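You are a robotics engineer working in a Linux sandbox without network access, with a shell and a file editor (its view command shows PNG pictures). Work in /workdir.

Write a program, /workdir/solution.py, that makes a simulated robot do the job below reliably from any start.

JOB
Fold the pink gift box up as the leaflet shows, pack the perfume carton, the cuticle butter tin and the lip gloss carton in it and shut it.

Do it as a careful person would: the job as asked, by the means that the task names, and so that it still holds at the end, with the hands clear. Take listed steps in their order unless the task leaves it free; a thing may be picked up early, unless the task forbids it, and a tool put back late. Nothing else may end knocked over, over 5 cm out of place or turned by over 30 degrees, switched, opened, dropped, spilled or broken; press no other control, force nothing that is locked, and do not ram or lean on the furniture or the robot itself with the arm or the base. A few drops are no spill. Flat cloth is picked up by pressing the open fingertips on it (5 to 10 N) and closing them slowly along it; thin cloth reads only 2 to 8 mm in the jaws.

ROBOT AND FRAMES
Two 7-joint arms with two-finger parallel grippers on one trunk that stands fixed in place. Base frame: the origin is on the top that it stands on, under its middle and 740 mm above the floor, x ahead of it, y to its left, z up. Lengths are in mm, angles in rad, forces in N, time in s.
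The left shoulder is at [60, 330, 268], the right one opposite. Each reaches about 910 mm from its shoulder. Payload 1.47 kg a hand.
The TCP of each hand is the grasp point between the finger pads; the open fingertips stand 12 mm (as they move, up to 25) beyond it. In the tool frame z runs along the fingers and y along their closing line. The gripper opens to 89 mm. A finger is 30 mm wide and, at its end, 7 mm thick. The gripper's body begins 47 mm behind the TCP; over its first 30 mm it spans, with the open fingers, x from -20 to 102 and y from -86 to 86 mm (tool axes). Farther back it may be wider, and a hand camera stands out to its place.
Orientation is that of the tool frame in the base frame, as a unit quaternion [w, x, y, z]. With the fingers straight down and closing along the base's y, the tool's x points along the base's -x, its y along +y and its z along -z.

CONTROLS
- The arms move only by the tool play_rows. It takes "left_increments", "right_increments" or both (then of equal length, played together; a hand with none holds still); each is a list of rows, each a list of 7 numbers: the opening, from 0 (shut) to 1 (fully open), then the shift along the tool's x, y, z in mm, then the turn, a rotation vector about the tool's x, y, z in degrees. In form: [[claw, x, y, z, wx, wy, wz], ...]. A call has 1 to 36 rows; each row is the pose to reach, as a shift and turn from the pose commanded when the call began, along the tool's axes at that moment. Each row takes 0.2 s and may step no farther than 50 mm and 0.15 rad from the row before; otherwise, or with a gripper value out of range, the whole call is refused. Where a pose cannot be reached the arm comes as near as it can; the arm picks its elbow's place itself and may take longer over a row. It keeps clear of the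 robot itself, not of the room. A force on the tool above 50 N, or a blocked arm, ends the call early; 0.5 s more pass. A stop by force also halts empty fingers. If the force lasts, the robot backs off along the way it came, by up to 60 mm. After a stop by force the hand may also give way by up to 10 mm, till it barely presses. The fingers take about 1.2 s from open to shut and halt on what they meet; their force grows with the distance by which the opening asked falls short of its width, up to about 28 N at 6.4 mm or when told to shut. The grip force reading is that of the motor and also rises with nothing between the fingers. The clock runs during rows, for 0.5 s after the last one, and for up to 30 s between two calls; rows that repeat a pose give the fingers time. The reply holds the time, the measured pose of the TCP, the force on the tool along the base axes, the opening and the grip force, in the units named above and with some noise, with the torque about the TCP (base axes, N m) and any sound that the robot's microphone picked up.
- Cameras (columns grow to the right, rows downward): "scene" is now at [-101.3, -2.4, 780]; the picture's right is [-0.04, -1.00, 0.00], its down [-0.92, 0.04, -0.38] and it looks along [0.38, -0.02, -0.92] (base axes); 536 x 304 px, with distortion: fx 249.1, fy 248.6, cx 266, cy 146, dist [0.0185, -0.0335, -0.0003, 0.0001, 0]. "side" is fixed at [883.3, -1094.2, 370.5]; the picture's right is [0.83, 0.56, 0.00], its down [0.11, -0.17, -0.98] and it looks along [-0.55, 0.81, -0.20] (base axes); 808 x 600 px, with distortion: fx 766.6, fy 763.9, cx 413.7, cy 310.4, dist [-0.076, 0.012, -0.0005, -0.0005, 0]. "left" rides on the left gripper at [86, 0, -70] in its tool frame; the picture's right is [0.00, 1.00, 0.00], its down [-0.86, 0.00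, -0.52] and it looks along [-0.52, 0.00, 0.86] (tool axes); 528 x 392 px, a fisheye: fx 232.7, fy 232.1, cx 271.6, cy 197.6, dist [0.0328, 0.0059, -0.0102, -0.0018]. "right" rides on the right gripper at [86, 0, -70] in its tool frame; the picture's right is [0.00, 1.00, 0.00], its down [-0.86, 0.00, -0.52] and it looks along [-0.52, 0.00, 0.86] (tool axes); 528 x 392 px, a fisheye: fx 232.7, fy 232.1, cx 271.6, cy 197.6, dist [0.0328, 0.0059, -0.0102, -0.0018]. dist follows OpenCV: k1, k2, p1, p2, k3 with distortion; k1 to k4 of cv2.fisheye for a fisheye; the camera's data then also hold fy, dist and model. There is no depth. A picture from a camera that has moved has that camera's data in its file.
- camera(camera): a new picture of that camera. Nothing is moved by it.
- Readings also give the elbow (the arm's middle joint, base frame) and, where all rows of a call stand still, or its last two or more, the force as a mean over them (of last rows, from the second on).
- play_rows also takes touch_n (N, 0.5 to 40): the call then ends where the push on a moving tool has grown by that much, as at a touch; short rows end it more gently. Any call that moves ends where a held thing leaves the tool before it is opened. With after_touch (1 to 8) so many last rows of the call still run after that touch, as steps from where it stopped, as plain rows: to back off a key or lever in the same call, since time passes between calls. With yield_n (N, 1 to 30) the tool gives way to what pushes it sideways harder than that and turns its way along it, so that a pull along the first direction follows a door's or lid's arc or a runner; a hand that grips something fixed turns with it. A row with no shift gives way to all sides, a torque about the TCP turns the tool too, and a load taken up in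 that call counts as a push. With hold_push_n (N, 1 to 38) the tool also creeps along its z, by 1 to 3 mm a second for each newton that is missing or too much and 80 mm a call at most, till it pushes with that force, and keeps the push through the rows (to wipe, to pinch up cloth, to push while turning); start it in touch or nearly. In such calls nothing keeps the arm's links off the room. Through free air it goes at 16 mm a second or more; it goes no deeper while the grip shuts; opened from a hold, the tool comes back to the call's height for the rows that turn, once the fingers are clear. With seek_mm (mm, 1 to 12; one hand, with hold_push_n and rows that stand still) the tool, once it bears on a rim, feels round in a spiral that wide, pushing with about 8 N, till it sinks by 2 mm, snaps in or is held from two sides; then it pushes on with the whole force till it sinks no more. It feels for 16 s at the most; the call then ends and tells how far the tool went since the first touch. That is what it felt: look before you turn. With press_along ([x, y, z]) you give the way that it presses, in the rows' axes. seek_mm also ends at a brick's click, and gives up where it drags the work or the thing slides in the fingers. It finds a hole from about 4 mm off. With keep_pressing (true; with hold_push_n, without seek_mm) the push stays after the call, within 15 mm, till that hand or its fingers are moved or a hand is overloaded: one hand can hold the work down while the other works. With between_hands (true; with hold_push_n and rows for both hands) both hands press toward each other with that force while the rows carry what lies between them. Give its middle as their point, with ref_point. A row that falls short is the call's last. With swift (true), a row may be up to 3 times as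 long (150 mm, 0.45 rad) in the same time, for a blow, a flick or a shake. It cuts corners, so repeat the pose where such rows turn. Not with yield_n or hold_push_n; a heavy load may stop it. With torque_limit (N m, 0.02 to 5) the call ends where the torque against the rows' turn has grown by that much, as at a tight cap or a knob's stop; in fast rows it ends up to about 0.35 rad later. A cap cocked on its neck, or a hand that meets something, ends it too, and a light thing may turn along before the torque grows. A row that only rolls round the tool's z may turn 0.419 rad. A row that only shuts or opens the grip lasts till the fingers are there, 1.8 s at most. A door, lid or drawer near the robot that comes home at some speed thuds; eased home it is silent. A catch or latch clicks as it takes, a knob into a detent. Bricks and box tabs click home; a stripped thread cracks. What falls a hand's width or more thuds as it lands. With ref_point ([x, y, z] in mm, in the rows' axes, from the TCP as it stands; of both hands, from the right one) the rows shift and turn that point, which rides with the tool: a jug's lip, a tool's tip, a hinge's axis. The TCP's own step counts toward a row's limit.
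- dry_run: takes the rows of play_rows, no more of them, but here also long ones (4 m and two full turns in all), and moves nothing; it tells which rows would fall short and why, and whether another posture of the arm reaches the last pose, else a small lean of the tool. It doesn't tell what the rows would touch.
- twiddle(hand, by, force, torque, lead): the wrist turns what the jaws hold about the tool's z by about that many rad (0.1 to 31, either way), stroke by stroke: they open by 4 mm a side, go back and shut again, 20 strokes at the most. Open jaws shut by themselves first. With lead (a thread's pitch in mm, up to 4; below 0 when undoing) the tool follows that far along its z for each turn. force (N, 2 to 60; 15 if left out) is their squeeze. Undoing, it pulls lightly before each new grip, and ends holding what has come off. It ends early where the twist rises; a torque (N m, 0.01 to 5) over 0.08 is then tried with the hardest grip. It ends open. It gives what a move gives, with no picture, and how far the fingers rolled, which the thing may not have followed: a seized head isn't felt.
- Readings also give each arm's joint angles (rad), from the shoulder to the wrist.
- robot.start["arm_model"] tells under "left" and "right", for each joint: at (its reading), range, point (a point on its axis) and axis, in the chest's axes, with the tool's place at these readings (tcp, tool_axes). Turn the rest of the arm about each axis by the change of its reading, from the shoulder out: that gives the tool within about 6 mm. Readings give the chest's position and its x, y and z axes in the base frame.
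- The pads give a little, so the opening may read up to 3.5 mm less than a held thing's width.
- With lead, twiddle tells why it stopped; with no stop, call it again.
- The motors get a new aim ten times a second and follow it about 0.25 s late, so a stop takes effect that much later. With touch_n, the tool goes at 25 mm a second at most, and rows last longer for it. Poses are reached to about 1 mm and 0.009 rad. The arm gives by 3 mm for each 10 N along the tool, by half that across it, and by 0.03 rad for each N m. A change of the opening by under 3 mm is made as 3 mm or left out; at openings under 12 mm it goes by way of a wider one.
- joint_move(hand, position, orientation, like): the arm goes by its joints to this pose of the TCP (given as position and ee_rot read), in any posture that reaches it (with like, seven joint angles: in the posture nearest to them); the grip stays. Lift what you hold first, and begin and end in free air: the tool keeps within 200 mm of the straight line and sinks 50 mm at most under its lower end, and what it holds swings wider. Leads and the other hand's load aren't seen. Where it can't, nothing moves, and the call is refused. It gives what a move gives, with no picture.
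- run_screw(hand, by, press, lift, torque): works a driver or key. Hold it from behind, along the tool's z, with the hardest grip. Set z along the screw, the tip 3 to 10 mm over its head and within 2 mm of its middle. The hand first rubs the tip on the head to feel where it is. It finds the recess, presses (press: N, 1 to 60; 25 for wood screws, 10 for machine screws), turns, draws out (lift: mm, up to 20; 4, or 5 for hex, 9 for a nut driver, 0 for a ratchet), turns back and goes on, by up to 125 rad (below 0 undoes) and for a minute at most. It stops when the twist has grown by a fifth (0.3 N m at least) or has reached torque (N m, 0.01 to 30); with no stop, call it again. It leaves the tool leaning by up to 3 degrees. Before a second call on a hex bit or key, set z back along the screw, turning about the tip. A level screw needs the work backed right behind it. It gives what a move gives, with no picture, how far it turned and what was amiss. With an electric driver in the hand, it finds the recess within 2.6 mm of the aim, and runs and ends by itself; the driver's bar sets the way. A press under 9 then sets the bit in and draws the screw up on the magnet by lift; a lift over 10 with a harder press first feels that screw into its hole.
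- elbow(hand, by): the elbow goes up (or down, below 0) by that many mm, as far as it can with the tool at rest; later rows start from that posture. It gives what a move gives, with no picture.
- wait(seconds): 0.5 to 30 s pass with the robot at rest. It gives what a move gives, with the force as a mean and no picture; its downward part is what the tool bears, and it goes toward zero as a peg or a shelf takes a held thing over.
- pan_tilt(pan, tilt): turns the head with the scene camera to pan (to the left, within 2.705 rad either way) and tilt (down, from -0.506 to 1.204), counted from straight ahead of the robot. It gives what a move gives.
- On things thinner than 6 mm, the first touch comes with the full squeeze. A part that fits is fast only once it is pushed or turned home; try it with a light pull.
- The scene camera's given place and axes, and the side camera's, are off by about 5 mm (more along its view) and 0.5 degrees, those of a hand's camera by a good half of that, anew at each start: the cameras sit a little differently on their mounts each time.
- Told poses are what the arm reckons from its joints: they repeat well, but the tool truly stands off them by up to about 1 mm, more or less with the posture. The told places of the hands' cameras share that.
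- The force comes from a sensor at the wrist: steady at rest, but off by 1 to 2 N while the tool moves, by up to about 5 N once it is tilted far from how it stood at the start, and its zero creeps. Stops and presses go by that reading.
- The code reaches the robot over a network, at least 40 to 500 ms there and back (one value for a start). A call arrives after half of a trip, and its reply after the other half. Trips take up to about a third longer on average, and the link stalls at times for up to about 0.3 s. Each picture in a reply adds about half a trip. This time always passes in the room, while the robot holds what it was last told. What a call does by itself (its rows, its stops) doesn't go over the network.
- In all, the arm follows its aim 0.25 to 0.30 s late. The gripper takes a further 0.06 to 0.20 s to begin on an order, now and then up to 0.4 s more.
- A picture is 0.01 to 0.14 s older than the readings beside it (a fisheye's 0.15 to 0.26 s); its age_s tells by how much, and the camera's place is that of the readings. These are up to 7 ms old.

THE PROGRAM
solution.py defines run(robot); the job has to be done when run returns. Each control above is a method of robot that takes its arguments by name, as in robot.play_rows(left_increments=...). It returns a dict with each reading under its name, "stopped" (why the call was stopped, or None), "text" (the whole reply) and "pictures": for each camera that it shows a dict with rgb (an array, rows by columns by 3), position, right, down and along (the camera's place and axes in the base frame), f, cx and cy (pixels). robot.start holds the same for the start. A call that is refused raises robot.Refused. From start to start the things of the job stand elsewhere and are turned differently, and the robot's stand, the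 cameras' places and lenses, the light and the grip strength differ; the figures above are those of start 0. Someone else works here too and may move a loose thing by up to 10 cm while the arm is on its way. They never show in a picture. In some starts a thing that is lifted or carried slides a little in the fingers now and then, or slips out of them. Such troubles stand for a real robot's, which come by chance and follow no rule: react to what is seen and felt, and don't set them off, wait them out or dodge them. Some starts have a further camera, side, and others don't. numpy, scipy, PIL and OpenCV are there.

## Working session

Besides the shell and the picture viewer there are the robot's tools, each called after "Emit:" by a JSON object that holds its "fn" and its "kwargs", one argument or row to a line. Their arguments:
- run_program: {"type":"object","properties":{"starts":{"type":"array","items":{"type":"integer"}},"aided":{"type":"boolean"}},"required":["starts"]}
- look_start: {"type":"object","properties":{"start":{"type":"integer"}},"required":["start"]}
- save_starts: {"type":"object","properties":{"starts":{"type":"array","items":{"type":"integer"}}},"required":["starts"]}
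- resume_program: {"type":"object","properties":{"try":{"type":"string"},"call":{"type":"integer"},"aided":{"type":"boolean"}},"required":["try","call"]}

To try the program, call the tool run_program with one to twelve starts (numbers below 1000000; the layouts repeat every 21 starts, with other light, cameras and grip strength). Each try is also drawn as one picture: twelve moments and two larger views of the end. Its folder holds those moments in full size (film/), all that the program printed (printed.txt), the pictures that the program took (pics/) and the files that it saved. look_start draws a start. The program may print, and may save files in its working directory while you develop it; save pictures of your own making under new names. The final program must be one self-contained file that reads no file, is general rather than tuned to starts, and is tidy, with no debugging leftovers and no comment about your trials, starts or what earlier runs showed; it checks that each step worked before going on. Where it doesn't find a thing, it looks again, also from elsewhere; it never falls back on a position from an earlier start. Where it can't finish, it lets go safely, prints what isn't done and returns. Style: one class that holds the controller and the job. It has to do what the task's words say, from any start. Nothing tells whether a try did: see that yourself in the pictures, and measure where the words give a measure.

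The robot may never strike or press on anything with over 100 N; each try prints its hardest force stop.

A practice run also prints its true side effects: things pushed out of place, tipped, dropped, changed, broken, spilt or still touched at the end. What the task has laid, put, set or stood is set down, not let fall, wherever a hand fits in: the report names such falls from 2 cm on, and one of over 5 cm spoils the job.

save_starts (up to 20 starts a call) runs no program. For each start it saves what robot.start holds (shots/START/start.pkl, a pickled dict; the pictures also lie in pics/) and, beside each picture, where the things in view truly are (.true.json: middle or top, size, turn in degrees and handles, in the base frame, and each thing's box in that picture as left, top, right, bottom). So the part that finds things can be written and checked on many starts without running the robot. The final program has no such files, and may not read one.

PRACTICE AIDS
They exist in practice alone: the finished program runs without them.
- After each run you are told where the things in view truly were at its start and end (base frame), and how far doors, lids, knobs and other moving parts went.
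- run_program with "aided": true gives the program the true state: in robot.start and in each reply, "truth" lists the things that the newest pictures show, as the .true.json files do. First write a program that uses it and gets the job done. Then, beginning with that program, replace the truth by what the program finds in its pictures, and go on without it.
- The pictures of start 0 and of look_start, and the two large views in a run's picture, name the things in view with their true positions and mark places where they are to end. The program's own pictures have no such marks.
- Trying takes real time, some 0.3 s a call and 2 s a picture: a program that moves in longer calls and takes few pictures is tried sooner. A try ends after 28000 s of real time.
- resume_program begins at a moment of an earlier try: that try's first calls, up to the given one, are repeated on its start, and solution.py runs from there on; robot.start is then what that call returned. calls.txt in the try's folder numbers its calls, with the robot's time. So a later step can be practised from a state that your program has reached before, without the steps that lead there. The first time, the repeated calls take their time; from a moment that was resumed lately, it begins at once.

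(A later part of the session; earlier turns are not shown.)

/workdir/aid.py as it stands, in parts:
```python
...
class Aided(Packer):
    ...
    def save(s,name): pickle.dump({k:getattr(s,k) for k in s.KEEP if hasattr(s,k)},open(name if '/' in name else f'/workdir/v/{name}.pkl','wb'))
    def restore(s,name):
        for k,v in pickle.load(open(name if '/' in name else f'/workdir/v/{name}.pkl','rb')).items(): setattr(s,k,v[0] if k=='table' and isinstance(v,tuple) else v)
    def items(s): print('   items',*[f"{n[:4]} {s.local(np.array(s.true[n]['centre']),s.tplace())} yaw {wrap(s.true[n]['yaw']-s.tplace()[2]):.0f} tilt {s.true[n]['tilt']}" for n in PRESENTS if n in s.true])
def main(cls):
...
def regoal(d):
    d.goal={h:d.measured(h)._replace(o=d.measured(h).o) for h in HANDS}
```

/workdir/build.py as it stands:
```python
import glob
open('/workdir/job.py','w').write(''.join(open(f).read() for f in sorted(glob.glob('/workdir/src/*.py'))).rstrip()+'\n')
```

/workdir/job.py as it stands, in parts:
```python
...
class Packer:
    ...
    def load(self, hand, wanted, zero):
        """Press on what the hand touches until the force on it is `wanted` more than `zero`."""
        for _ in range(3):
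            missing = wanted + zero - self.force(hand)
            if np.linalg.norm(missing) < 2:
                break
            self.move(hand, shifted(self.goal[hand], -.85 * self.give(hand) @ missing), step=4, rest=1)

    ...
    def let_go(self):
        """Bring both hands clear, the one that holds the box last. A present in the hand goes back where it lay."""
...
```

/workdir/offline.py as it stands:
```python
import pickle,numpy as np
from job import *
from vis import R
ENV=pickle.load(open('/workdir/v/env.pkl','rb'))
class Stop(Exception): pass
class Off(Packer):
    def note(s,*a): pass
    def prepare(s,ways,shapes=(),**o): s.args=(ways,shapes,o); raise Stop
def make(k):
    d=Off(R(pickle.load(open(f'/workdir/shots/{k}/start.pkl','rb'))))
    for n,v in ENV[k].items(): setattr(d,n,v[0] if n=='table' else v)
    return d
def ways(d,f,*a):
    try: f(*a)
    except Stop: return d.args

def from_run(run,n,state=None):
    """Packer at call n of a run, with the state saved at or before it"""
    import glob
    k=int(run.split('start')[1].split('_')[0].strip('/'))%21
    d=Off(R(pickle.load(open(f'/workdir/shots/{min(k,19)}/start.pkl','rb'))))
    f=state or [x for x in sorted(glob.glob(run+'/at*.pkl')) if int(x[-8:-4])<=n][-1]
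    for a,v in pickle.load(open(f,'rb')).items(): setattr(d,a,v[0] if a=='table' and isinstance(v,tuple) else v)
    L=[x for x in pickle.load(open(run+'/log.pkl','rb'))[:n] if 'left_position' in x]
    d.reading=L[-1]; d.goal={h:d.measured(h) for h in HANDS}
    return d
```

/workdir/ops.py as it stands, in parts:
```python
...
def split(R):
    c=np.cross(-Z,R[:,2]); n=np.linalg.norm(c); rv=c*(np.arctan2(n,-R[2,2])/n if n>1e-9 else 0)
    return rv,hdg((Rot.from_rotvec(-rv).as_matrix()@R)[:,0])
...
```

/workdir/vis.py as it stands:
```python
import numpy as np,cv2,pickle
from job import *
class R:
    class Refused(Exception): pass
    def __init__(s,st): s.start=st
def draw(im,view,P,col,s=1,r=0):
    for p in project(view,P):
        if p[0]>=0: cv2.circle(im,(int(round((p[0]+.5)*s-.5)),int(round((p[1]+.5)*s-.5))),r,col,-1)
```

```bash
cd /workdir && cat src/d_see.py
```

```text
    # ---- Seeing

    def mounted(self, view, mounts):
        """A view with its camera shifted and turned on its mount."""
        axes = np.column_stack([view[key] for key in ('right', 'down', 'along')])
        shift, swing = mounts.reshape(-1, 2, 3)[CAMERAS.index(view['name'])]
        return {**view, 'position': view['told'] + axes @ shift,
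                'axes': axes @ Rotation.from_rotvec(np.radians(swing)).as_matrix()}

    def blinds(self, camera, poses):
        """Balls round the parts of the robot that may hide things from a camera."""
        arms = [self.posture(hand, pose)[0][16 * (hand == camera):] for hand, pose in poses.items()]
        return np.vstack([POST[:None if camera in HANDS else 9], *arms])

    def view(self, camera, picture=None):
        picture = picture or self.call('camera', camera=camera)['pictures'][camera]
        balls = self.blinds(camera, {hand: self.measured(hand) for hand in HANDS})
        return self.mounted({**picture, 'name': camera, 'told': np.array(picture['position']),
                             'maps': colours(picture['rgb']), 'balls': balls}, self.mounts)

    @staticmethod
    def slopes(shape, frames, state):
        """How a shape's rims move with each number of its state."""
        here = rim(shape, frames(state))
        return np.array([(rim(shape, frames(state + .1 * step)) - here) * 10 for step in np.eye(len(state))])

    def sight_lines(self, view, shape, frames, slopes):
        """The points of an outline that a camera has in sight, the way across it at each, how far they move that
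        way with the shape's state and the cameras' mounts, and the size of a pixel there."""
        on, points, across = contour(shape, frames, view['position'])
        seen = in_sight(view, points)
        if shape is not BLANK and self.locked:
            seen &= ~covers(BLANK, box_frames(self.box_state()), view['position'], points - view['position'], .98)
        points, across, rays = points[seen], across[seen], points[seen] - view['position']
        mounts = np.zeros((len(points), len(CAMERAS), 6))
        mounts[:, CAMERAS.index(view['name'])] = -np.c_[across @ view['axes'], np.radians(np.cross(rays, across)) @ view['axes']]
        rates = np.c_[dot(slopes[:, on][:, seen], across).T, mounts.reshape(len(points), 6 * len(CAMERAS))]
        return points, across, rates, np.linalg.norm(rays, axis=1) / view['f']

    def fit(self, views, shape, frames, colour, state, doubt, expected=None):
        """Adjust the state of a shape until its outline lies on the edges of a colour in the pictures.

        `expected` and `doubt` are the mean and the spread of what was known before.
        """
        count = len(state)
        expected = np.r_[state if expected is None else expected, self.mounts]
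        state = np.r_[state, self.mounts]
        known = np.linalg.inv(block_diag(np.diag(np.square(doubt)), self.mount_doubt))
        for span in (16, 12, 8, 6, 4, 4, 4):
            now, slopes = frames(state[:count]), self.slopes(shape, frames, state[:count])
            rows = []
            for view in (self.mounted(view, state[count:]) for view in views):
                points, across, rates, pixel = self.sight_lines(view, shape, now, slopes)
                offsets, clear = find_edges(view, colour, points, across, span) if len(points) else (pixel, pixel)
                rows.append(np.c_[rates, offsets * pixel, clear, np.hypot(pixel * max(span / 3, EDGE_NOISE), MODEL_NOISE)])
            latest, rows = len(rows[-1]), np.vstack(rows)
            rates, (offsets, clear, noise), step = rows[:, :-3], rows[:, -3:].T, np.zeros(len(state))
            for scale in (3, 2, 1.3, 1, 1):
                weights = clear / (1 + ((offsets - rates @ step) / scale / noise) ** 2) ** 2 / noise ** 2
                covariance = np.linalg.inv(known + rates.T * weights @ rates)
                step = covariance @ (rates.T @ (weights * offsets) + known @ (expected - state))
            state = state + step
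        found = (clear > .5) & (abs(offsets - rates @ step) < noise)
        return Fit(state[:count], state[count:], covariance, found.sum() / (len(found) + 4),
                   found[len(found) - latest:].sum() / (latest + 4), len(found))

    def viewpoints(self, hand, centre):
        """Poses of a hand, beginning with the one that it has, from which its camera may see a spot on the table."""
        poses = [self.goal[hand]]
        for bearing, (out, height, lean), roll in itertools.product(
                range(0, 360, 30), ((50, 200, 0), (70, 320, 0), (170, 270, 10), (260, 230, 25), (150, 430, 0), (280, 400, 15)),
                (-70, 0, 70)):
            away = np.array([cos(bearing), sin(bearing), 0])
            R = aim((cos(bearing + roll), sin(bearing + roll)), away * lean)
            poses.append(Pose(centre * [1, 1, 0] + away * out + Z * height - R @ self.lenses[hand]['position'], R, poses[0].o))
        return poses

    def best_view(self, shape, frames, state, covariance, wanted, taken):
        """Go where a hand's camera best brings the doubt about a shape down to what is wanted, and take a picture."""
        now, slopes, known = frames(state), self.slopes(shape, frames, state), np.linalg.inv(covariance)
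        options = []
        for hand in set(HANDS) - self.busy:
            poses, lens = self.viewpoints(hand, rim(shape, now).mean(0)), self.lenses[hand]
            stack = self.stack(poses)
            costs, balls = self.arm_cost(hand, stack)
            costs += shortfall(self.gap(balls[:, :-4], self.card(10)), 45, 15)
            costs += .3 + np.linalg.norm(stack.p - stack.p[0], axis=1) / 800 + (1 - stack.R[:, :, 0] @ stack.R[0, :, 0]) / 8
            costs[0] = 0
            for k in np.argsort(costs)[:90]:
                eye = poses[k].p + poses[k].R @ lens['position']
                if costs[k] > 3 or any(view['name'] == hand and np.linalg.norm(view['told'] - eye) < 70 for view in taken):
                    continue
                view = {**lens, 'position': eye, 'axes': poses[k].R @ lens['axes'],
                        'balls': self.blinds(hand, {hand: poses[k], OTHER[hand]: self.goal[OTHER[hand]]})}
                *_, rates, pixel = self.sight_lines(view, shape, now, slopes)
                after = np.linalg.inv(known + rates.T * (.5 / np.hypot(pixel * EDGE_NOISE, MODEL_NOISE) ** 2) @ rates)
                excess = np.log(np.maximum(np.sqrt(np.diag(after)) / wanted, .8) / .8).sum()
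                options.append((excess + .5 * costs[k], k, hand, poses[k]))
        for _, k, hand, pose in sorted(options, key=lambda option: option[:3])[:4]:
            with contextlib.suppress(Blocked):
                if k:
                    self.travel(hand, pose)
                return self.view(hand)
        return self.view('scene')

    def scan_creases(self, views, state, expected, doubt):
        """Try all angles for the creases in much doubt, and keep those at which the box covers the most pink."""
        sights, centre = [], rim(BLANK, box_frames(state)).mean(0)
        for view in views:
            ahead = unit(centre - view['position'])
            right = unit(np.cross(ahead, view['axes'][:, 1]))
            points = centre + grid(*[np.sinh(np.linspace(-1.5, 1.5, 70)) * 170] * 2) @ [right, np.cross(ahead, right), Z]
            points = points[in_sight(view, points)]
            if len(points):
                score = (2 * ramp(view['maps']['pink'], .25, .55) - 1) * view['maps']['lit']
                sights.append((view['position'], points - view['position'], sample(score, project(view, points[None]))[0]))

        def merit(trial):
            frames = box_frames(trial)
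            return (sum(score[covers(BLANK, frames, eye, rays)].sum() for eye, rays, score in sights)
                    - 6 * np.log1p(((trial - expected) / doubt) ** 2).sum())
        loose = [k for k in range(3, len(state)) if doubt[k] >= 8]
        for k in loose * min(len(loose), 2):
            angles = np.r_[state[k], expected[k], np.arange(-32, 113, 8)]
            state = max((np.where(np.arange(len(state)) == k, angle, state) for angle in angles), key=merit)
        return state

    def box_state(self):
        return np.r_[self.place, [self.folds[name] for name in CREASES]]

    def expect(self, changes):
        """Note the angle to which each of some creases is being brought, and by how much it may miss that."""
        for name, (angle, doubt) in changes.items():
            self.folds[name] = self.folds[name] if angle is None else angle
            self.doubts[name] = max(doubt, self.doubts.get(name, 0))

    def play_in(self, crease):
        """By how much a crease may move while it is left alone."""
        firm = self.locked and crease in ('front', 'back') or crease[1] in self.locked and crease[0] != 'wing'
        return .2 if firm or abs(self.folds[crease]) < 3 else 1.5

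    def look(self, within=.7, calibrate=False):
        """Find the box's place and the creases that are in doubt, from as many viewpoints as that takes.

        While the blank is flat, its pictures also tell how the cameras sit on their mounts.
        """
        expected = state = self.box_state()
        doubt = np.r_[30, 30, 15, [self.doubts.get(name, self.play_in(name)) for name in CREASES]]
        wanted = np.r_[within, within, within / 2, np.where(doubt[3:] > 4, 1.5, np.inf),
                       np.tile([.7, .7, .7, .15, .15, .15], 2) if calibrate else [np.inf] * 12, [np.inf] * 6]
        covariance, views = block_diag(np.diag(doubt ** 2), self.mount_doubt), []

        def attempt(pictures, anew):
            place = self.search_box(pictures, state, 150, state[2] + np.arange(-48, 49, 6))[0] if anew else state[:3]
            mean = np.r_[place, expected[3:]]
            start = self.scan_creases(pictures, np.r_[place, state[3:]], mean, doubt)
            return pictures, self.fit(pictures, BLANK, box_frames, 'pink', start, doubt, mean)
        for _ in range(8):
            views.append(self.best_view(BLANK, box_frames, state, covariance, wanted, views))
            fits = [attempt(views, False)]
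            if fits[0][1].latest < .6:  # The box may have been moved, even since the picture before.
                fits += [attempt(views[first:], True) for first in {0, len(views) - 1}]
            kept, fit = max(fits, key=lambda option: option[1].latest + .15 * (len(option[0]) == len(views)))
            self.note('view', views[-1]['name'], fit)
            if fit.share > .45:
                gain = np.log(np.maximum(np.diag(covariance) / wanted ** 2, 1)
                              / np.maximum(np.diag(fit.covariance) / wanted ** 2, 1)).sum()
                views, state, covariance = kept, fit.state, fit.covariance
                self.place = state[:3]
                settled = (np.diag(covariance) < wanted ** 2).all() and len(views) > (doubt[3:].max() >= 8)
                if fit.latest > .5 and (settled or gain < .5 and len(views) > 2):
                    break
        if fit.share <= .45:
            raise Failed('the box cannot be made out')
        self.note('looked', views, expected, doubt, fit)
        self.folds.update(zip(CREASES, state[3:]))
        self.doubts = {}
        if abs(state[3:]).max() < 1:
            self.mounts, self.mount_doubt = fit.mounts, covariance[len(state):, len(state):]

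    def find_table(self, views):
        """The table's top is the rectangle that holds the most wood and the least of the room. The blank lies in front."""
        line = np.arange(-1100, 1101, 10.)
        plane = grid(line, line)
        total, count = np.zeros((2, len(plane)))
        for view in views:
            seen, pixels = in_sight(view, plane), project(view, plane).reshape(len(line), -1, 2)
            top = np.maximum(view['maps']['wood'], ramp(view['maps']['pink'], .4, .7))
            total += seen * (sample(top, pixels).ravel() - .5)
            count += seen
        scores = (total / np.maximum(count, 1)).reshape(len(line), -1).astype(np.float32)
        options, window = [], [np.clip(size / 20 + .5 - abs(np.arange(-65, 66)), 0, 1) for size in TABLE]
        for yaw in np.arange(0, 180, .75):
            turned = plane @ turn(Z, yaw).T
            sums = cv2.sepFilter2D(sample(scores, (turned[:, 1::-1].reshape(len(line), -1, 2) - line[0]) / 10), -1,
                                   *window[::-1], borderType=cv2.BORDER_CONSTANT)
            options.append((sums.max(), *turned[sums.argmax(), :2], yaw))
        self.table = np.array(max(options)[1:])
        self.table[2] += 180 * (self.local(self.place * [1, 1, 0], self.table)[1] > 0)

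    def find_leaflet(self, views):
        """The leaflet is a leaning board with pink drawings on white that faces the table's front."""
        width, depth, height = LEAFLET
        slope, length = np.degrees(np.arctan2(height, depth)), np.hypot(depth, height)

        def drawings(maps):
            ink = ramp(maps['pink'], .3, .7)
            return np.minimum(blur(ink, 5), blur((1 - ink) * (1 - maps['wood']) * maps['lit'], 5)) * 4 - maps['wood']
        board = grid(np.linspace(-.47, .47, 12) * width, np.linspace(.04, .8, 8) * length) @ turn(X, slope).T
        around = np.vstack([grid(np.linspace(-.5, .5, 12) * width, [-12]),
                            grid([-width / 2 - 15, width / 2 + 15], np.linspace(0, 200, 6)) @ turn(X, slope).T])
        marks = [(board, drawings, 1), (around, lambda maps: maps['wood'], .4)]
        found, score = search(views, marks, self.table, TABLE[0] / 2, self.table[2] + np.arange(-30, 31, 3), 10)
        shape = solid([np.array(rectangle(width, length)) + [0, length / 2]], 1, 12)
        self.leaflet = self.fit(views, shape, lying(0, slope), 'grey', found, (12, 12, 3)).state
        return score

    def find_tray(self, views):
        """The tray is a grey oblong on the wood, with teal and purple on it."""
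        def colourful(maps):
            return blur(ramp(np.maximum(maps['cuticle butter tin'], maps['lip gloss carton']), .4, .8), 2)
        length, width = TRAY
        face = grid(np.linspace(-.45, .45, 8) * length, np.linspace(-.43, .43, 4) * width, 8)
        around = solid([rectangle(length + 28, width + 28)], 0, 25).points
        marks = [(face, lambda maps: -maps['wood'] - ramp(maps['pink'], .4, .7) * ramp(maps['lip gloss carton'], .4, .2), 2),
                 (around, lambda maps: maps['wood'], 1), (grid(np.linspace(-.42, .42, 15) * length, [0], 20), colourful, 1)]
        found, score = search(views, marks, self.table, TABLE[0] / 2 + 60, np.arange(0, 180, 6), 8)
        shape = solid([rectangle(length, width, 16)], 10, 10)
        self.tray = self.fit(views, shape, lying(), 'grey', found, (10, 10, 5)).state
        return score

    def find_room(self, views):
        """Find the table, the leaflet and the tray. Returns how well the last two were seen."""
        self.find_table([view for view in views if view['name'] == 'scene'])
        return self.find_leaflet(views), self.find_tray(views)

    def search_box(self, views, centre, distance, yaws):
        def pink(maps):
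            return ramp(maps['pink'], .25, .55) - maps['wood']
        frames = box_frames(np.r_[0, 0, 0, [self.folds[name] for name in CREASES]])
        within = rim(BLANK._replace(points=BLANK.points - 8 * BLANK.outs), frames)[::2]
        around = rim(BLANK._replace(points=BLANK.points + 10 * BLANK.outs), frames)
        around = around[(around[:, 2] < 9) & ~covers(BLANK, frames, Z * 1e4, around - Z * 1e4)][::2]
        marks = [(within, pink, 1), (around, lambda maps: -pink(maps), len(around) / len(within))]
        return search(views, marks[:1 + (len(around) > 0)], centre, distance, yaws, 8)

    def sight(self, name, view, centre, distance):
        """Whether a picture has a present's colour within a distance of `centre`. If its outline is clear, note its place."""
        def colour(maps):
            return 2 * maps[name] - 1
        present = PRESENTS[name]
        shape, frames = present_shape(present)
        top = shape.points[::2] * [1, 1, 0] + Z * (4 + present.height)
        marks = [(np.vstack([top - 4 * shape.outs[::2], top * [.5, .3, 1]]), colour, 1),
                 (top + 9 * shape.outs[::2], lambda maps: -colour(maps), .7)]
        yaws = np.arange(0, 180, 180 if present.length == present.width else 6)
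        found, score = search([view], marks, centre, distance, yaws, 3)
        fit = self.fit([view], shape, frames, name, found, (4, 4, 4))
        self.note('sight', name, score, fit, view)
        if score > 1.3 and fit.share > .45:
            self.presents[name] = fit.state
        return score > .7

    def locate(self, name):
        """Look for a present where it should be, then on the tray, in the box and between the two, then all round."""
        shape, frames = present_shape(PRESENTS[name])
        covariance = block_diag(np.diag([400., 400, 100]), self.mount_doubt)
        wanted, taken = np.r_[.6, .6, [np.inf] * 19], []
        last, between = self.presents.pop(name, self.tray), (self.tray + self.place) / 2
        around = [between + shift for shift in grid((-220, 220), (-220, 220))]
        for place in (last, last, self.tray, self.place, between, *around):
            taken.append(self.best_view(shape, frames, place, covariance, wanted, taken))
            for other in PRESENTS:
                self.sight(other, taken[-1], place, 220)
            if name in self.presents:
                return
        raise Failed(f'the {name} cannot be found')

    def survey(self):
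        """Find the table, the leaflet, the tray and the blank. If one is not seen, the arms move and look again."""
        views = [self.view(camera, self.reading['pictures'][camera]) for camera in CAMERAS]
        for attempt in range(4):
            for pan in np.radians([-140, -70, 0, 70, 140]):
                self.call('pan_tilt', pan=pan, tilt=1.2)
                views.append(self.view('scene'))
            self.place, score = self.search_box(views, (100, 0), 560, np.arange(0, 360, 6))
            scores = [score, *self.find_room(views)]
            self.note('survey', scores, views)
            if np.all(np.greater(scores, (.55, .25, .45))):
                break
            for hand in HANDS:
                self.stand_aside(hand, [self.measured(OTHER[hand])], shun=self.goal[hand].p)
                views.append(self.view(hand))
        else:
            raise Failed('the blank, the leaflet or the tray of presents cannot be found')
        self.place = self.fit(views, BLANK, box_frames, 'pink', self.box_state(), [20, 20, 8] + [.1] * len(CREASES)).state[:3]
        self.call('pan_tilt', pan=float(np.radians(heading(self.place - [-160, 0, 0]))), tilt=1.1)
        self.look(calibrate=True)
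        self.find_room([self.mounted(view, self.mounts) for view in views])
```

```bash
cd /workdir && python build.py && cat > solution.py <<'EOF'
import sys; sys.path.insert(0,'/workdir')
from aid import *
@main(Aided)
def run(d):
    d.restore('/workdir/runs/069_start0/at0609.pkl'); regoal(d); d.n=609; d.quiet=True
    for stage in (d.pack_presents, d.fold_lid):
        try: stage()
        except Exception as e:
            print('EXC',d.n,repr(e)[:200]); print(''.join(traceback.format_exc().split('\n')[-7:])[:500])
            if not isinstance(e,(Blocked,Failed)): break
            d.let_go()
        d.items(); d.save(f'./at{d.n:04d}.pkl')
EOF
python - <<'EOF'
import sys; sys.path.insert(0,'/workdir')
from offline import *
import pickle
s=pickle.load(open('runs/069_start0/at0609.pkl','rb'))
print({k:(v if k in('place','tray','leaflet','table','presents','locked','busy','picked','caution','packing_sides') else '..') for k,v in s.items()})
EOF
tail -3 runs/069_start0/calls.txt
```

```text
{'place': array([ 263.65610597, -141.41952238,   75.24004164]), 'folds': '..', 'table': (array([ -55., -125.,   90.]), [np.float64(1220.0), np.float64(820.0)]), 'leaflet': array([ -99.37669383, -181.10254472,   83.15719594]), 'tray': array([242.0977998 , 232.11565104,  84.83768017]), 'goal': '..', 'true': '..', 'tf': '..', 'n': '..', 'mounts': '..', 'mount_doubt': '..', 'lenses': '..', 'doubts': '..', 'presents': {}, 'packing_sides': (1, -1), 'busy': set(), 'locked': {1, -1}, 'clicks': '..'}
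607 1715.2 s play_rows
608 1715.7 s camera
609 1717.8 s camera
```

Emit:
{"fn": "resume_program", "kwargs": {
  "try": "069_start0",
  "call": 609,
  "aided": true
}}

```text
start 0: the program ran to its end; ended at 2603 s after 310 calls; force stops 0; side effects: pressed on wallx- with the arm or base; picture: runs/071_start0/film.png
truly, at the start (base frame, mm): pink gift box middle [195.0, -210.0, 2.0], turned 90.0 degrees; perfume carton middle [242.0, 240.0, 13.0], turned -6.0 degrees; pink gift box inside top [191.0, -210.0, 3.0], turned 90.0 degrees; cuticle butter tin middle [234.0, 160.0, 13.0], turned -6.0 degrees; lip gloss carton middle [249.0, 309.0, 13.0], turned -6.0 degrees; pink gift box right front ear middle [279.0, -96.0, 2.0], turned to -0.0 degrees (shut 90.0, open 0.0); pink gift box front wall middle [281.0, -210.0, 2.0], turned to 0.0 degrees (shut 90.0, open 0.0); pink gift box right outer wall middle [195.0, -85.0, 2.0], turned to -0.0 degrees (shut 90.0, open 0.0); present tray middle [241.0, 230.0, 5.0], turned -6.0 degrees; pink gift box right wall top middle [194.0, -51.0, 2.0], turned to 0.0 degrees (shut 90.0, open 0.0); pink gift box right inner wall middle [194.0, -16.0, 2.0], turned to 0.0 degrees (shut 90.0, open 0.0); pink gift box left front ear middle [280.0, -324.0, 2.0], turned to -0.0 degrees (shut 90.0, open 0.0); pink gift box right back ear middle [111.0, -97.0, 2.0], turned to 0.0 degrees (shut 90.0, open 0.0); pink gift box back wall middle [110.0, -211.0, 2.0], turned to -0.0 degrees (shut 90.0, open 0.0); pink gift box left outer wall middle [196.0, -335.0, 2.0], turned to -0.0 degrees (shut 90.0, open 0.0); pink gift box left wall top middle [197.0, -370.0, 2.0], turned to 0.0 degrees (shut 90.0, open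 0.0)
truly, at the end (base frame, mm): pink gift box middle [221.0, -98.0, 2.0], turned -165.0 degrees; perfume carton middle [272.0, -94.0, 12.0], turned 104.0 degrees; pink gift box inside top [222.0, -101.0, 3.0], turned -165.0 degrees; cuticle butter tin middle [355.0, -281.0, 9.0], turned -45.0 degrees; lip gloss carton middle [249.0, 309.0, 13.0], turned -6.0 degrees; pink gift box left wall top middle [309.0, -75.0, 64.0], turned to 93.0 degrees (shut 90.0, open 0.0); pink gift box lid middle [221.0, -98.0, 62.0], turned to 91.3 degrees (shut 90.0, open 0.0); pink gift box left lid wing middle [301.0, -78.0, 39.0], turned to 89.1 degrees (shut 90.0, open 0.0); pink gift box left inner wall middle [305.0, -76.0, 33.0], turned to 86.4 degrees (shut 90.0, open 0.0); pink gift box left front ear middle [301.0, -45.0, 32.0], turned to 89.5 degrees (shut 90.0, open 0.0); pink gift box left outer wall middle [312.0, -74.0, 33.0], turned to 89.6 degrees (shut 90.0, open 0.0); pink gift box left back ear middle [316.0, -103.0, 31.0], turned to 89.5 degrees (shut 90.0, open 0.0); pink gift box front wall middle [207.0, -45.0, 33.0], turned to 89.3 degrees (shut 90.0, open 0.0); pink gift box tuck flap middle [208.0, -48.0, 32.0], turned to 88.3 degrees (shut 90.0, open 0.0); pink gift box back wall middle [235.0, -149.0, 33.0], turned to 91.1 degrees (shut 90.0, open 0.0); pink gift box right wall top middle [134.0, -121.0, 64.0], turned to 94.1 degrees (shut 90.0, open 0.0)
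truly, parts that move: pink gift box right front ear turns from 90 (shut) to 0 (open) degrees: -0 at the start, -0 to 91.3 on the way, 89.5 at the end; pink gift box front wall turns from 90 (shut) to 0 (open) degrees: 0 at the start, 0 to 92.6 on the way, 89.3 at the end; pink gift box right outer wall turns from 90 (shut) to 0 (open) degrees: -0 at the start, -0 to 90.4 on the way, 89.6 at the end; pink gift box right wall top turns from 90 (shut) to 0 (open) degrees: 0 at the start, 0 to 98.4 on the way, 94.1 at the end; pink gift box right inner wall turns from 90 (shut) to 0 (open) degrees: 0 at the start, -0.1 to 108.1 on the way, 85.2 at the end; pink gift box left front ear turns from 90 (shut) to 0 (open) degrees: -0 at the start, -0 to 90.1 on the way, 89.5 at the end; pink gift box right back ear turns from 90 (shut) to 0 (open) degrees: 0 at the start, 0 to 91.3 on the way, 89.5 at the end; pink gift box back wall turns from 90 (shut) to 0 (open) degrees: -0 at the start, -0 to 91.1 on the way, 91.1 at the end
#626 route left 5.7
#651 route left 5.4
#652   ! the left forearm leant on something, up to 59 N
Trying again to pack the cuticle butter tin: stopped in row 9 (left hand): the arm was blocked (forearm on something outside); the commanded pose is now the measured one
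#653 route left 6.8
#698 route left 9.5
Trying again to pack the cuticle butter tin: there is no free way for the left hand
#699 route left 9.5
#702 look 1 0.84 [240. -40.  75.] err u+3.5 v-2.4 y-0.1 lid=-17-3 t+=95-3 fe-=90-5 be-=90-4
#702 route left 9.6
#703 route left 9.6
#703 route left 9.6
#703 route left 9.7
#703 route left 9.0
#704  sight lip  scene 1.49 0.92 46 [-7.2 -6.5 -0. ] [339.4  81.6  13. ] (-81, 0)
#704 route left 9.6
#704 route left 9.6
#704 route left 9.6
#704 route left 9.6
#705  sight lip  scene 1.57 0.92 46 [-7.  -4.8 -0. ] [339.4  81.6  13. ] (-81, 0)
#705 route left 9.6
#705 route left 9.6
#705 route left 9.6
#705 route left 9.6
#706 route left 9.6
#706 route left 9.6
#706 route left 9.6
#706 route left 9.6
#707  sight lip  scene 1.54 0.92 46 [-9.2 -4.5 -0.1] [339.4  81.6  13. ] (-81, 0)
#707 route left 9.0
#707 route left 9.0
#707 route left 9.0
#710 route left 8.9
#717   ! heard: thud
#722 route left 4.3
#726  sight lip  left 1.63 0.82 46 [ 7.3 -0.7  0.5] [339.4  81.6  13. ] (-81, 0)
EXC 726 Failed('the cuticle butter tin cannot be found')
  File "/workdir/job.py", line 1712, in packed    self.locate(name)    ~~~~~~~~~~~^^^^^^  File "/workdir/job.py", line 1127, in locate    raise Failed(f'the {name} cannot be found')job.Failed: the cuticle butter tin cannot be found
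#728   ! the left forearm leant on something, up to 112 N
#729   ! the left forearm leant on something, up to 34 N
   items perf [-48.9   8.6  12. ] yaw -91 tilt 0 cuti [-184.7  -68.1    9. ] yaw -119 tilt 180 lip  [339.4  81.6  13. ] yaw -81 tilt 0
#729 route left 5.8
#742 route left 5.4
#748 route left 5.4
#793  confirm left 0.00 0 err u+0.6 v+1.4 y+0.4 fe-=90-5 be-=90-4
#839 route left 13.1
Trying again to bring the lid down: there is no free way for the left hand
#840 route left 6.4
   items perf [-50.3   9.3  12. ] yaw -91 tilt 0 cuti [-82.1 211.4   9. ] yaw 120 tilt 180 lip  [-132.4 -385.9   13. ] yaw 159 tilt 0
```

View /workdir/runs/071_start0/film.png

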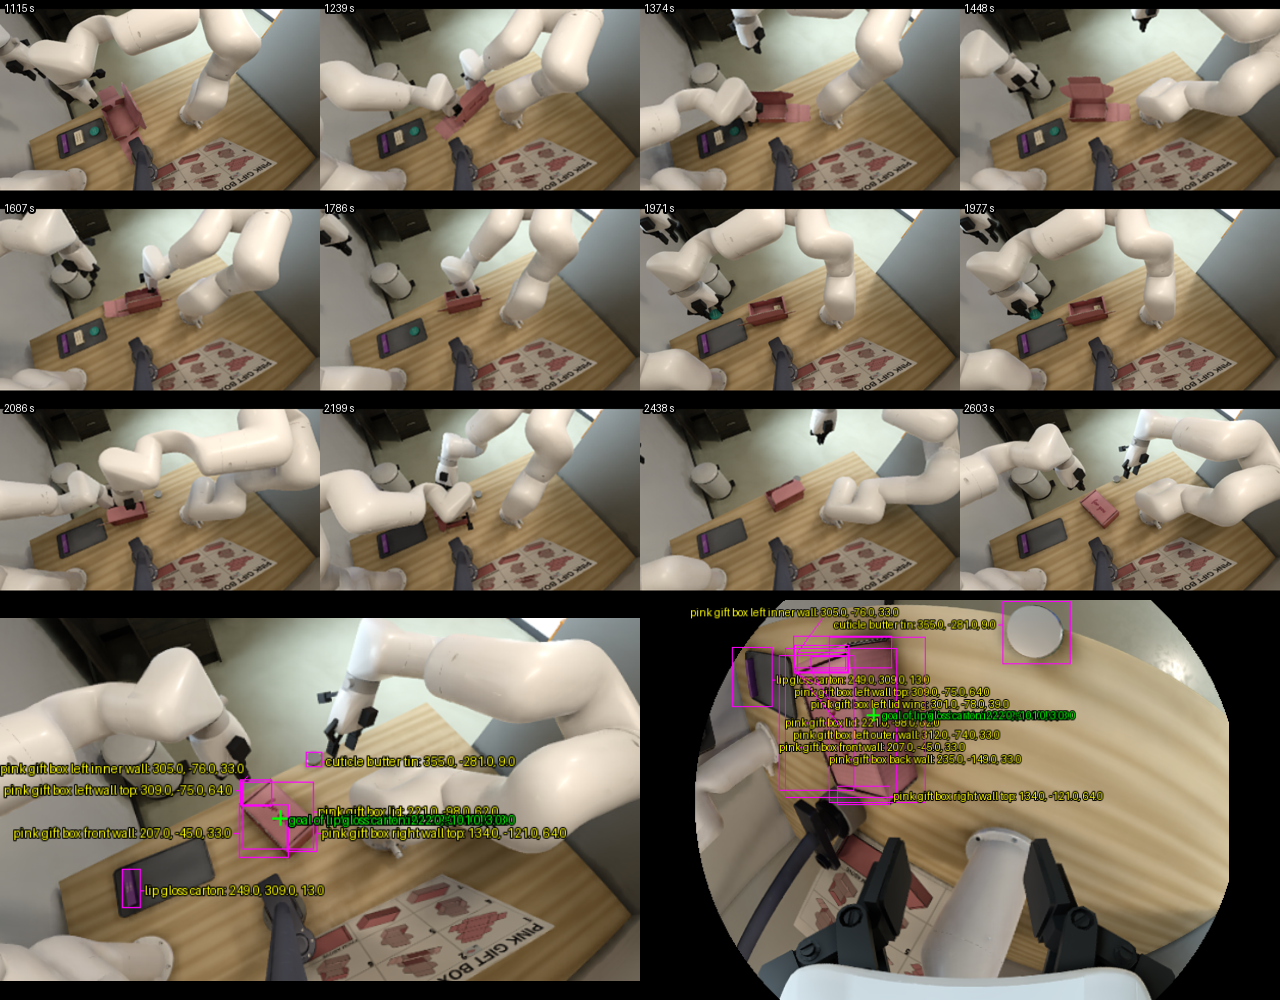

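```bash
cd /workdir; awk -F'[# ]' '$2>=609 && $2<=735' runs/071_start0/full.txt | grep -v " view " | sed 's/\[[0-9]*\/[0-9]*\] //; s/\. \+/ /g; s/\.\]/]/g; s/\[ \+/[/g; s/\(\.[0-9]\)[0-9]\+/\1/g' | grep -v "sight.*None\|route left 9" | cut -c1-150; cat jl.py
```

```text
#614 square right [1.2  0.5  0 1.8 -0.3  1 -1.7] [0.9, 0.4, 0.1, 1.8, -0.0, 0.9, -1.7] | t+=95 o+=90 be+=90 i+=85 fe+=90 lid=-17 tuck=21 back=89 front
#616  sight perf right 1.6 0.8 42 [2.3 -1.3  0.6] [363.1 117 13 ] (-81, 0)
#616  sight cuti right 1.6 0.8 32 [2.7 0.8 0 ] [283.8 104 13 ] (-81, 0)
#616  sight lip  right 1.6 0.9 46 [2 0.3 0 ] [431.6 128.1  13 ] (-81, 0)
#616 STEP pack the perfume carton
#616 0.2 right [263.7 -141.4   75.2] (12, 1, {'left': np.float64(32.1), 'right': np.float64(0.2)})
#621  sight perf right 1.6 0.9 42 [1.3 0.1 0.2] [363.1 117 13 ] (-81, 0)
#625 grip 35.9 [0 0 -1.9] |  | l[-0 1 -0] r[0 0 0] [261 -141 75]
#626 route left 5.7
#629 square right [0.6 -0.4  0 2.7 -0.1  1 1 ] [0.6, -0.3, -0.0, 2.7, 0.0, 1.0, 0.8] | t-=94 i-=86 o-=90 fe-=90 be-=90 | l[-1 1 -0] r[1 0 -1] [261 -14
#631  confirm right 0.8 109 err u+1.5 v-1.2 y+0.1 lid=-17-3 t+=95-3 fe-=90-5 be-=90-4
#633 down [-44.1   4.9  35 ] 35.9 |  | l[-1 1 -0] r[1 1 0] [261 -141 75]
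#636 look 1 0.8 [262 -140 75] err u+1.2 v-0.7 y+0.2 lid=-17-3 t+=95-3 fe-=90-5 be-=90-4
#637  sight perf right 1.5 0.8 42 [1.6  1.4 -0.2] [-48.9   8.6  12 ] (-90, 0)
#637  sight cuti right 0.2 0.0 7 [105.7 -568.2    0 ] [282.5 104.7  13 ] (-81, 0)
#637  sight lip  right 0.3 0.0 0 [132.7 -540.2  -90 ] [430.3 128.8  13 ] (-81, 0)
#639  sight perf right 0.9 0.3 42 [132.9 273.8 -76.4] [-48.9   8.6  12 ] (-90, 0)
#639  sight cuti right 0.8 0.7 32 [1.6 -0.1  0 ] [282.5 104.7  13 ] (-81, 0)
#639  sight lip  right 0.3 0.0 1 [2.7 -58.2 -30 ] [430.3 128.8  13 ] (-81, 0)
#641 square right [1.3  0.1  0 2.3 -0 0.8 -0.1] [1.2, 0.0, 0.0, 2.2, -0.0, 0.8, -0.0] |  | l[-1 1 -0] r[1 0 -0] [262 -140 75]
#643  sight perf right 0.9 0.3 42 [122.7 329.7 -77 ] [-48.9   8.6  12 ] (-90, 0)
#643  sight cuti right 1.7 0.7 32 [1 -0.7  0 ] [282.5 104.7  13 ] (-81, 0)
#643  sight lip  right 0.3 0.0 0 [-63.3 -52.2   0 ] [430.3 128.8  13 ] (-81, 0)
#643 STEP pack the cuticle butter tin
#643 0.1 right [263 -139 75.2] (12, 1, {'left': np.float64(7.4), 'right': np.float64(0.1)})
#646  sight cuti right 1.6 0.8 32 [1.7 0.7 0 ] [282.5 104.7  13 ] (-81, 0)
#650 grip 46.4 [0 0 -2.5] |  | l[-1 1 0] r[0 0 -0] [262 -140 75]
#651 route left 5.4
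#652   ! the left forearm leant on something, up to 59 N
#652   ! stopped in row 9 (left hand): the arm was blocked (forearm on something outside); the commanded pose is now the measured one
#653 route left 6.8
#657 down [284 98.3  30.5] 46.4 |  | l[-1 1 -0] r[1 1 -0] [262 -140 75]
#662 square right [0.1 -0.8  0 2.6 -0.3  1.2  0.3] [0.2, -0.6, -0.2, 2.6, -0.1, 1.1, 0.1] |  | l[-0 1 -0] r[1 0 -1] [262 -140 75]
#665 look 1 0.8 [262 -140 75] err u+0.3 v-1.7 y+0.3 t+=95-3 fe-=90-5 be-=90-4
#669  sight perf right 0.8 0.3 42 [132.7 276.7 -76.5] [-48.9   8.6  12 ] (-90, 0)
#669  sight cuti right 0.8 0.7 32 [1.2 -0.1  0 ] [283.8 104 13 ] (-81, 0)
#669  sight lip  right 0.3 0.0 1 [7.7 -61.3 -30 ] [430.3 128.8  13 ] (-81, 0)
#671 square right [1.3  0.1  0 2.3 -0 0.8 -0.1] [1.1, 0.0, 0.1, 2.2, -0.0, 0.8, -0.0] |  | l[-1 1 0] r[1 0 -0] [262 -140 75]
#672  sight perf right 0.9 0.3 42 [122.4 329.2 -75.8] [-48.9   8.6  12 ] (-90, 0)
#672  sight cuti right 1.7 0.7 32 [0.4 -0.1  0 ] [283.8 104 13 ] (-81, 0)
#672  sight lip  right 0.3 0.0 0 [-64.3 -52.3   0 ] [430.3 128.8  13 ] (-81, 0)
#672 STEP pack the cuticle butter tin
#672 3.1 right [263.8 -140.2   75.3] (12, 1, {'left': np.float64(10.9), 'right': np.float64(0.1)})
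#674 square right [-0 0 0 1.8  0 1.3 -0 ] [0.1, 0.0, -0.1, 1.8, 0.0, 1.2, -0.0] |  | l[-1 1 -0] r[0 -0 -1] [262 -140 75]
#677 square left [1.2  0.5  0 1.7 -0.2  0.9 -0.5] [1.0, 0.5, 0.0, 1.7, -0.0, 0.9, -0.6] |  | l[-1 1 -0] r[1 0 -1] [262 -140 75]
#678  confirm left 0.7 78 err u-0.4 v+0.6 y+0.7 t+=95-3 fe-=90-5 be-=90-4
#687 look 1 0.8 [240 -40 75] err u-0.9 v-1.2 y-0.3 t+=95-3 fe-=90-5 be-=90-4
#687 0.1 right [240.9 -41.2  74.7] (12, 1, {'left': np.float64(10.9), 'right': np.float64(0.1)})
#689 square left [0.2  0.3  0 1.3  0.1  1.6 -0.1] [0.2, 0.3, -0.0, 1.2, 0.0, 1.5, -0.0] |  | l[-0 0 0] r[1 0 -0] [240 -40 75]
#693  sight cuti right 1.7 0.8 32 [0.8 0.2 0 ] [192.9  56.9  13 ] (-81, 0)
#697 grip 46.4 [0 0 -3.1] |  | l[-1 1 0] r[0 -0 -1] [240 -40 75]
#702 look 1 0.8 [240 -40 75] err u+3.5 v-2.4 y-0.1 lid=-17-3 t+=95-3 fe-=90-5 be-=90-4
#703  sight perf right 1.0 0.5 24 [165 167.4 -74.8] [-48.9   8.6  12 ] (-91, 0)
#703  sight cuti right 0.7 0.0 0 [-212.2   -5.8    0 ] [201.4  25 189 ] (-81, 0)
#703  sight lip  right 1.6 0.9 46 [1.1 1 0.2] [339.4  81.6  13 ] (-81, 0)
#704  sight perf scene 1.0 0.5 8 [224 296.9 -62.2] [-48.9   8.6  12 ] (-91, 0)
#704  sight cuti scene 1.1 0.4 27 [91 48.6  0 ] [201.4  25 189 ] (-81, 0)
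#704  sight lip  scene 1.4 0.9 46 [-7.2 -6.5 -0 ] [339.4  81.6  13 ] (-81, 0)
#705  sight perf scene 1.0 0.5 8 [227 296 -62.2] [-48.9   8.6  12 ] (-91, 0)
#705  sight cuti scene 1.1 0.4 28 [91.2 50.4  0 ] [201.4  25 189 ] (-81, 0)
#705  sight lip  scene 1.5 0.9 46 [-7 -4.8 -0 ] [339.4  81.6  13 ] (-81, 0)
#706  sight perf scene 0.7 0.3 42 [141 26.7 -78.6] [-48.9   8.6  12 ] (-91, 0)
#706  sight cuti scene -0.0 0.6 21 [100.4  23.6   0 ] [201.4  25 189 ] (-81, 0)
#706  sight lip  scene -0.2 0.0 4 [-218.8 -298.3   30 ] [339.4  81.6  13 ] (-81, 0)
#707  sight perf scene 1.0 0.5 8 [224.8 296.2 -62.3] [-48.9   8.6  12 ] (-91, 0)
#707  sight cuti scene 1.1 0.4 26 [91.7 48 0 ] [201.4  25 189 ] (-81, 0)
#707  sight lip  scene 1.5 0.9 46 [-9.2 -4.5 -0.1] [339.4  81.6  13 ] (-81, 0)
#709 square right [-0.7 -0.5  0 2.4 -0.4  1.1  0.3] [-0.4, -0.4, -0.2, 2.4, -0.1, 1.0, 0.1] |  | l[-1 1 -1] r[1 -0 -1] [240 -40 75]
#710 route left 8.9
#712 square left [1.5 -0.4  0 2.3  0.2  1.2  0.1] [1.3, -0.3, 0.1, 2.3, 0.0, 1.1, 0.2] |  | l[-1 1 0] r[1 -0 -1] [240 -40 75]
#714  sight perf left 1.4 0.8 33 [-1.3  0.8 -0.1] [-48.9   8.6  12 ] (-91, 0)
#714  sight cuti left 0.2 0.0 8 [-493.3  266.4    0 ] [-499.7 -202.2  201 ] (-128, 11)
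#714  sight lip  left 0.3 0.0 0 [-76.3 -512.6   12 ] [339.4  81.6  13 ] (-81, 0)
#714 route left 3.4
#716 route right 2.1
#717   ! heard: thud
#717   ! stopped in row 30 (right hand): the held thing left the tool; the commanded pose is now the measured one
#719  sight perf right 0.9 0.3 32 [-158.8  358.4   -0.5] [-48.9   8.6  12 ] (-91, 0)
#719  sight cuti right 0.2 0.0 0 [-388.3  385.4    0 ] [-184.7  -68.1    9 ] (-119, 180)
#719  sight lip  right 1.1 0.5 46 [0.8 -3.8 -0 ] [339.4  81.6  13 ] (-81, 0)
#720 route left 3.6
#722  sight perf left 1.0 0.3 36 [156.3 -159.7  -74.1] [-48.9   8.6  12 ] (-91, 0)
#722  sight cuti left 0.2 0.0 8 [-14.3 -84.6   0 ] [-184.7  -68.1    9 ] (-119, 180)
#722  sight lip  left 0.3 0.0 0 [330.7 -425.6   42 ] [339.4  81.6  13 ] (-81, 0)
#722 route left 4.3
#724 square left [0.2 0 0 2.3 0 0.8 1.4] [0.5, 0.0, -0.3, 2.3, 0.0, 0.8, 1.4] |  | l[-1 1 0] r[1 0 -1] [240 -40 75]
#726  sight perf left 1.0 0.0 0 [228.7 225.4 -44 ] [-48.9   8.6  12 ] (-91, 0)
#726  sight cuti left 0.2 0.0 0 [357.7 601.4   0 ] [-184.7  -68.1    9 ] (-119, 180)
#726  sight lip  left 1.6 0.8 46 [7.3 -0.7  0.5] [339.4  81.6  13 ] (-81, 0)
#727 route left 3.9
#728   ! the left forearm leant on something, up to 112 N
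#728   ! stopped in row 8 (left hand): the arm was blocked (forearm on something outside); the commanded pose is now the measured one
#729   ! the left forearm leant on something, up to 34 N
#729   ! stopped in row 3 (left hand): the arm was blocked (forearm on something outside); the commanded pose is now the measured one
#729 STEP fold the tuck flap
#729 0.7 right [243.2 -37.3  74.9] None
#729 route left 5.8
#731  confirm left 0.7 72 err u+2.6 v-2.9 y+0.3 lid=-17-3 t+=95-3 fe-=90-5 be-=90-4
import sys,pickle,numpy as np
np.set_printoptions(precision=2,suppress=True,linewidth=200)
r,h,a,b=sys.argv[1],sys.argv[2],int(sys.argv[3]),int(sys.argv[4])
L=pickle.load(open(r+'/log.pkl','rb')); last=None
for k,x in enumerate(L,1):
    if a<=k<=b and h+'_position' in x:
        p=np.array(x[h+'_position'])
        if last is None or np.linalg.norm(p-last)>8 or h in (x.get("stopped") or ""): print(k,p.round().astype(int),np.array(x[h+'_joint angles']),np.round(x[h+'_elbow']).astype(int),np.round(x[h+'_wrist_force']).astype(int),(x.get('stopped') or '')[15:75])
        last=p
```

```bash
cd /workdir && python jl.py runs/071_start0 left 1 125; echo; python jl.py runs/071_start0 right 85 112; cat why.py
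```

```text
1 [602 184 360] [ 0.44  0.33 -0.24  1.24  0.08  1.58 -0.05] [196 280 528] [-1 -1  0] 
8 [484  86 359] [ 0.62  0.04 -0.1   1.61  0.    1.48 -0.01] [116 297 558] [-1  0  0] 
18 [533 203 360] [ 0.47  0.05 -0.22  1.61  0.01  1.49 -0.01] [123 311 558] [-1  0  0] 
43 [394 273 359] [ 0.34 -0.47 -0.13  2.11 -0.06  1.5   0.07] [-19 366 553] [-1  0  0] 9 (left hand): the arm was blocked (forearm on something out
45 [545  50 360] [ 0.5   0.32  0.03  1.25 -0.01  1.57  0.01] [184 261 530] [-1 -1  0] 
55 [364 -53 360] [ 0.67  0.04  0.24  1.61 -0.01  1.49 -0.31] [102 281 558] [-1  0  0] 
57 [484  85 360] [ 0.47  0.05  0.05  1.61 -0.    1.49 -0.  ] [117 298 558] [-1 -1  0] 
67 [ 305 -198  109] [ 0.82  0.53  0.38  1.72 -0.23  0.94 -0.54] [176 178 496] [-1 -1  0] 
71 [ 305 -198   59] [ 1.05  0.58  0.1   1.75 -0.07  0.82 -0.64] [157 150 484] [-1 -1  0] 
73 [280 -97  59] [ 0.98  0.3   0.12  2.2  -0.06  0.65 -0.7 ] [131 213 532] [-1 -1  0] 
75 [280 -97 109] [ 0.96  0.2   0.13  2.17 -0.04  0.78 -0.71] [116 236 545] [-1  0  0] 
76 [259 -99 216] [ 1.03  0.16  0.11  1.85 -0.    1.31  0.09] [106 243 549] [-2 -1  0] 
79 [601 184 361] [ 0.52  0.33 -0.33  1.25  0.1   1.57 -0.06] [191 275 529] [-1 -1  0] 
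102 [ 64 -42 250] [ 0.93 -0.41  0.56  2.31  0.23  1.19  0.14] [ -8 374 555] [-1 -1  0] 
106 [484  87 220] [ 0.81  0.08 -0.29  1.98  0.02  1.1  -0.02] [121 288 556] [-1 -1  0] 
108 [484  85 220] [ 0.8   0.08 -0.29  1.98  0.03  1.09 -0.02] [121 288 556] [-1  0  0] 30 (right hand): the held thing left the tool; the commanded
112 [441 -42 130] [ 0.89  0.32 -0.12  1.93  0.05  0.9   0.04] [154 225 530] [-1  0  0] 
114 [483 237 131] [ 0.59  0.02 -0.38  2.32  0.01  0.8   1.43] [115 316 560] [-1  0  0] 
119 [432 311 214] [ 0.5  -0.34 -0.41  2.39 -0.17  1.07  1.02] [ 25 373 561] [1 0 0] 8 (left hand): the arm was blocked (forearm on something out
120 [433 311 231] [ 0.38 -0.33 -0.29  2.35 -0.12  1.12  0.99] [ 21 362 561] [-1 -1  0] 3 (left hand): the arm was blocked (forearm on something out
121 [316  26 129] [ 0.68 -0.17  0.11  2.58  0.48  0.63  1.71] [ 59 324 566] [-1  0 -1] 
123 [313  15  98] [ 0.69 -0.06  0.13  2.58  0.53  0.53  1.69] [ 81 303 564] [-1  0 -1] 
124 [310   4  58] [0.72 0.07 0.16 2.57 0.63 0.4  1.62] [110 275 556] [-1 -1 -1] 

85 [249 161  68] [0.88 0.47 0.29 1.91 0.07 0.86 1.1 ] [ 162 -184  506] [ 0  0 -1] 
86 [242 161  27] [0.9  0.55 0.28 1.94 0.06 0.76 1.1 ] [ 171 -169  492] [0 0 0] 16 (right hand): the force on the tool changed by as much as
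89 [250 161  84] [0.87 0.44 0.29 1.9  0.08 0.9  1.1 ] [ 159 -189  511] [ 0  0 -1] 
90 [260 162 134] [0.85 0.38 0.3  1.84 0.09 1.03 1.09] [ 151 -203  521] [0 1 0] 
92 [274 161 207] [0.83 0.32 0.3  1.7  0.1  1.23 1.09] [ 144 -216  530] [ 0  1 -1] 
99 [ 310 -577  218] [ 0.02 -0.53 -0.72  2.44 -0.37  1.14  0.33] [ -53 -367  541] [ 0  1 -1] 
108 [ 216 -178  306] [ 0.73 -1.05 -0.07  2.61  0.08  1.47 -1.49] [-108 -484  460] [ 0  1 -1] 30 (right hand): the held thing left the tool; the commanded
109 [103  82 340] [ 1.26 -0.44  0.16  2.21  0.12  1.1  -2.11] [  29 -401  556] [ 0  1 -1] 
111 [ 330 -258  360] [ 0.24 -0.67  0.02  2.24  0.01  1.56 -0.01] [ -76 -362  531] [ 0  1 -1] 
from offline import *
def arm_terms(d,hand,pose):
    balls,roll,strain=d.posture(hand,pose); c,r=balls[:-4,:3],balls[:-4,3]
    return dict(p=pose.p.round(),strain=round(float(strain),1),roll=int(roll),wall=int((d.margins(c)[1]-r).min()),leaf=int((d.off_leaflet(c)-r).min()),post=int(d.gap(balls[:-4],POST)),own=int(d.gap(balls[:16],balls[-7:])),col=int(d.gap(balls[:20],COLUMN[OTHER[hand]])),tray=int((d.off_tray(c)-r).min()),cost=round(float(d.arm_cost(hand,pose)[0]),1)),balls
def fmt(t): return ' '.join(f'{k}={v}' for k,v in t.items())
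def explain(d,ways,shapes,place):
    place=np.array(place,float); (c,),((way,hand),)=d.rate(ways,shapes,place[None]); pts=np.vstack([box_points({**d.folds,**s}) for s in ({},*shapes)]); w=spread(pts,place)
    print('cost %.1f'%c,hand,way.get('tag'),'box %.1f'%d.box_cost(pts,place[None])[0],'feet',np.minimum(*d.margins(spread(grid((-75,75),(-40,40)),place))).min().round(),'wall',d.margins(w)[1].min().round(),'leaf',d.off_leaflet(w).min().round(),'tray',d.off_tray(w).min().round())
    hb=None
    if way.get('hold'): t,hb=arm_terms(d,OTHER[hand],placed(way['hold'],place)); print(' hold',fmt(t))
    W=way['work']
    for k in sorted(set(np.linspace(0,len(W)-1,6).round().astype(int))):
        P=placed(W[k],place); t,b=arm_terms(d,hand,P); print(' ',k,fmt(t),'gap',hb is not None and (int(min(d.gap(b[13:],hb),d.gap(b,hb[13:]))),int(d.gap(b[:13],hb[:13]))),'edge',int(np.minimum(*d.margins(P.p))))
def show_route(d,hand,target,other=None):
    way,c=d.route(hand,target,other); print('cost',c)
    ob=other and d.posture(OTHER[hand],other)[0]
    for P in way: t,b=arm_terms(d,hand,P); print(fmt(t),other and int(d.gap(b,ob)))
def plot(d,places=(),s=.35):
    im=np.full((int(1400*s),int(1500*s),3),255,np.uint8); px=lambda P:np.c_[(750-P[:,1])*s,(850-P[:,0])*s].round().astype(np.int32)
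    poly=lambda o,pl,c:cv2.polylines(im,[px(spread(np.c_[o,np.zeros(len(o))],pl))],True,c,1)
    poly(rectangle(*TABLE),d.table,(0,120,200)); poly(np.array(rectangle(420,152))+[0,76],d.leaflet,(255,0,0)); poly(rectangle(*TRAY),d.tray,(0,0,0))
    for c in ((0,0),(60,330),(60,-330)): cv2.circle(im,tuple(map(int,px(np.array([c]))[0])),int(55*s),(90,90,90),1)
    for pl,c in zip([d.place,*places],[(200,0,255),(0,160,0),(255,120,0),(0,0,0)]):
        for n,(*_,o) in PANELS.items(): poly(o,pl,c)
    return im
```

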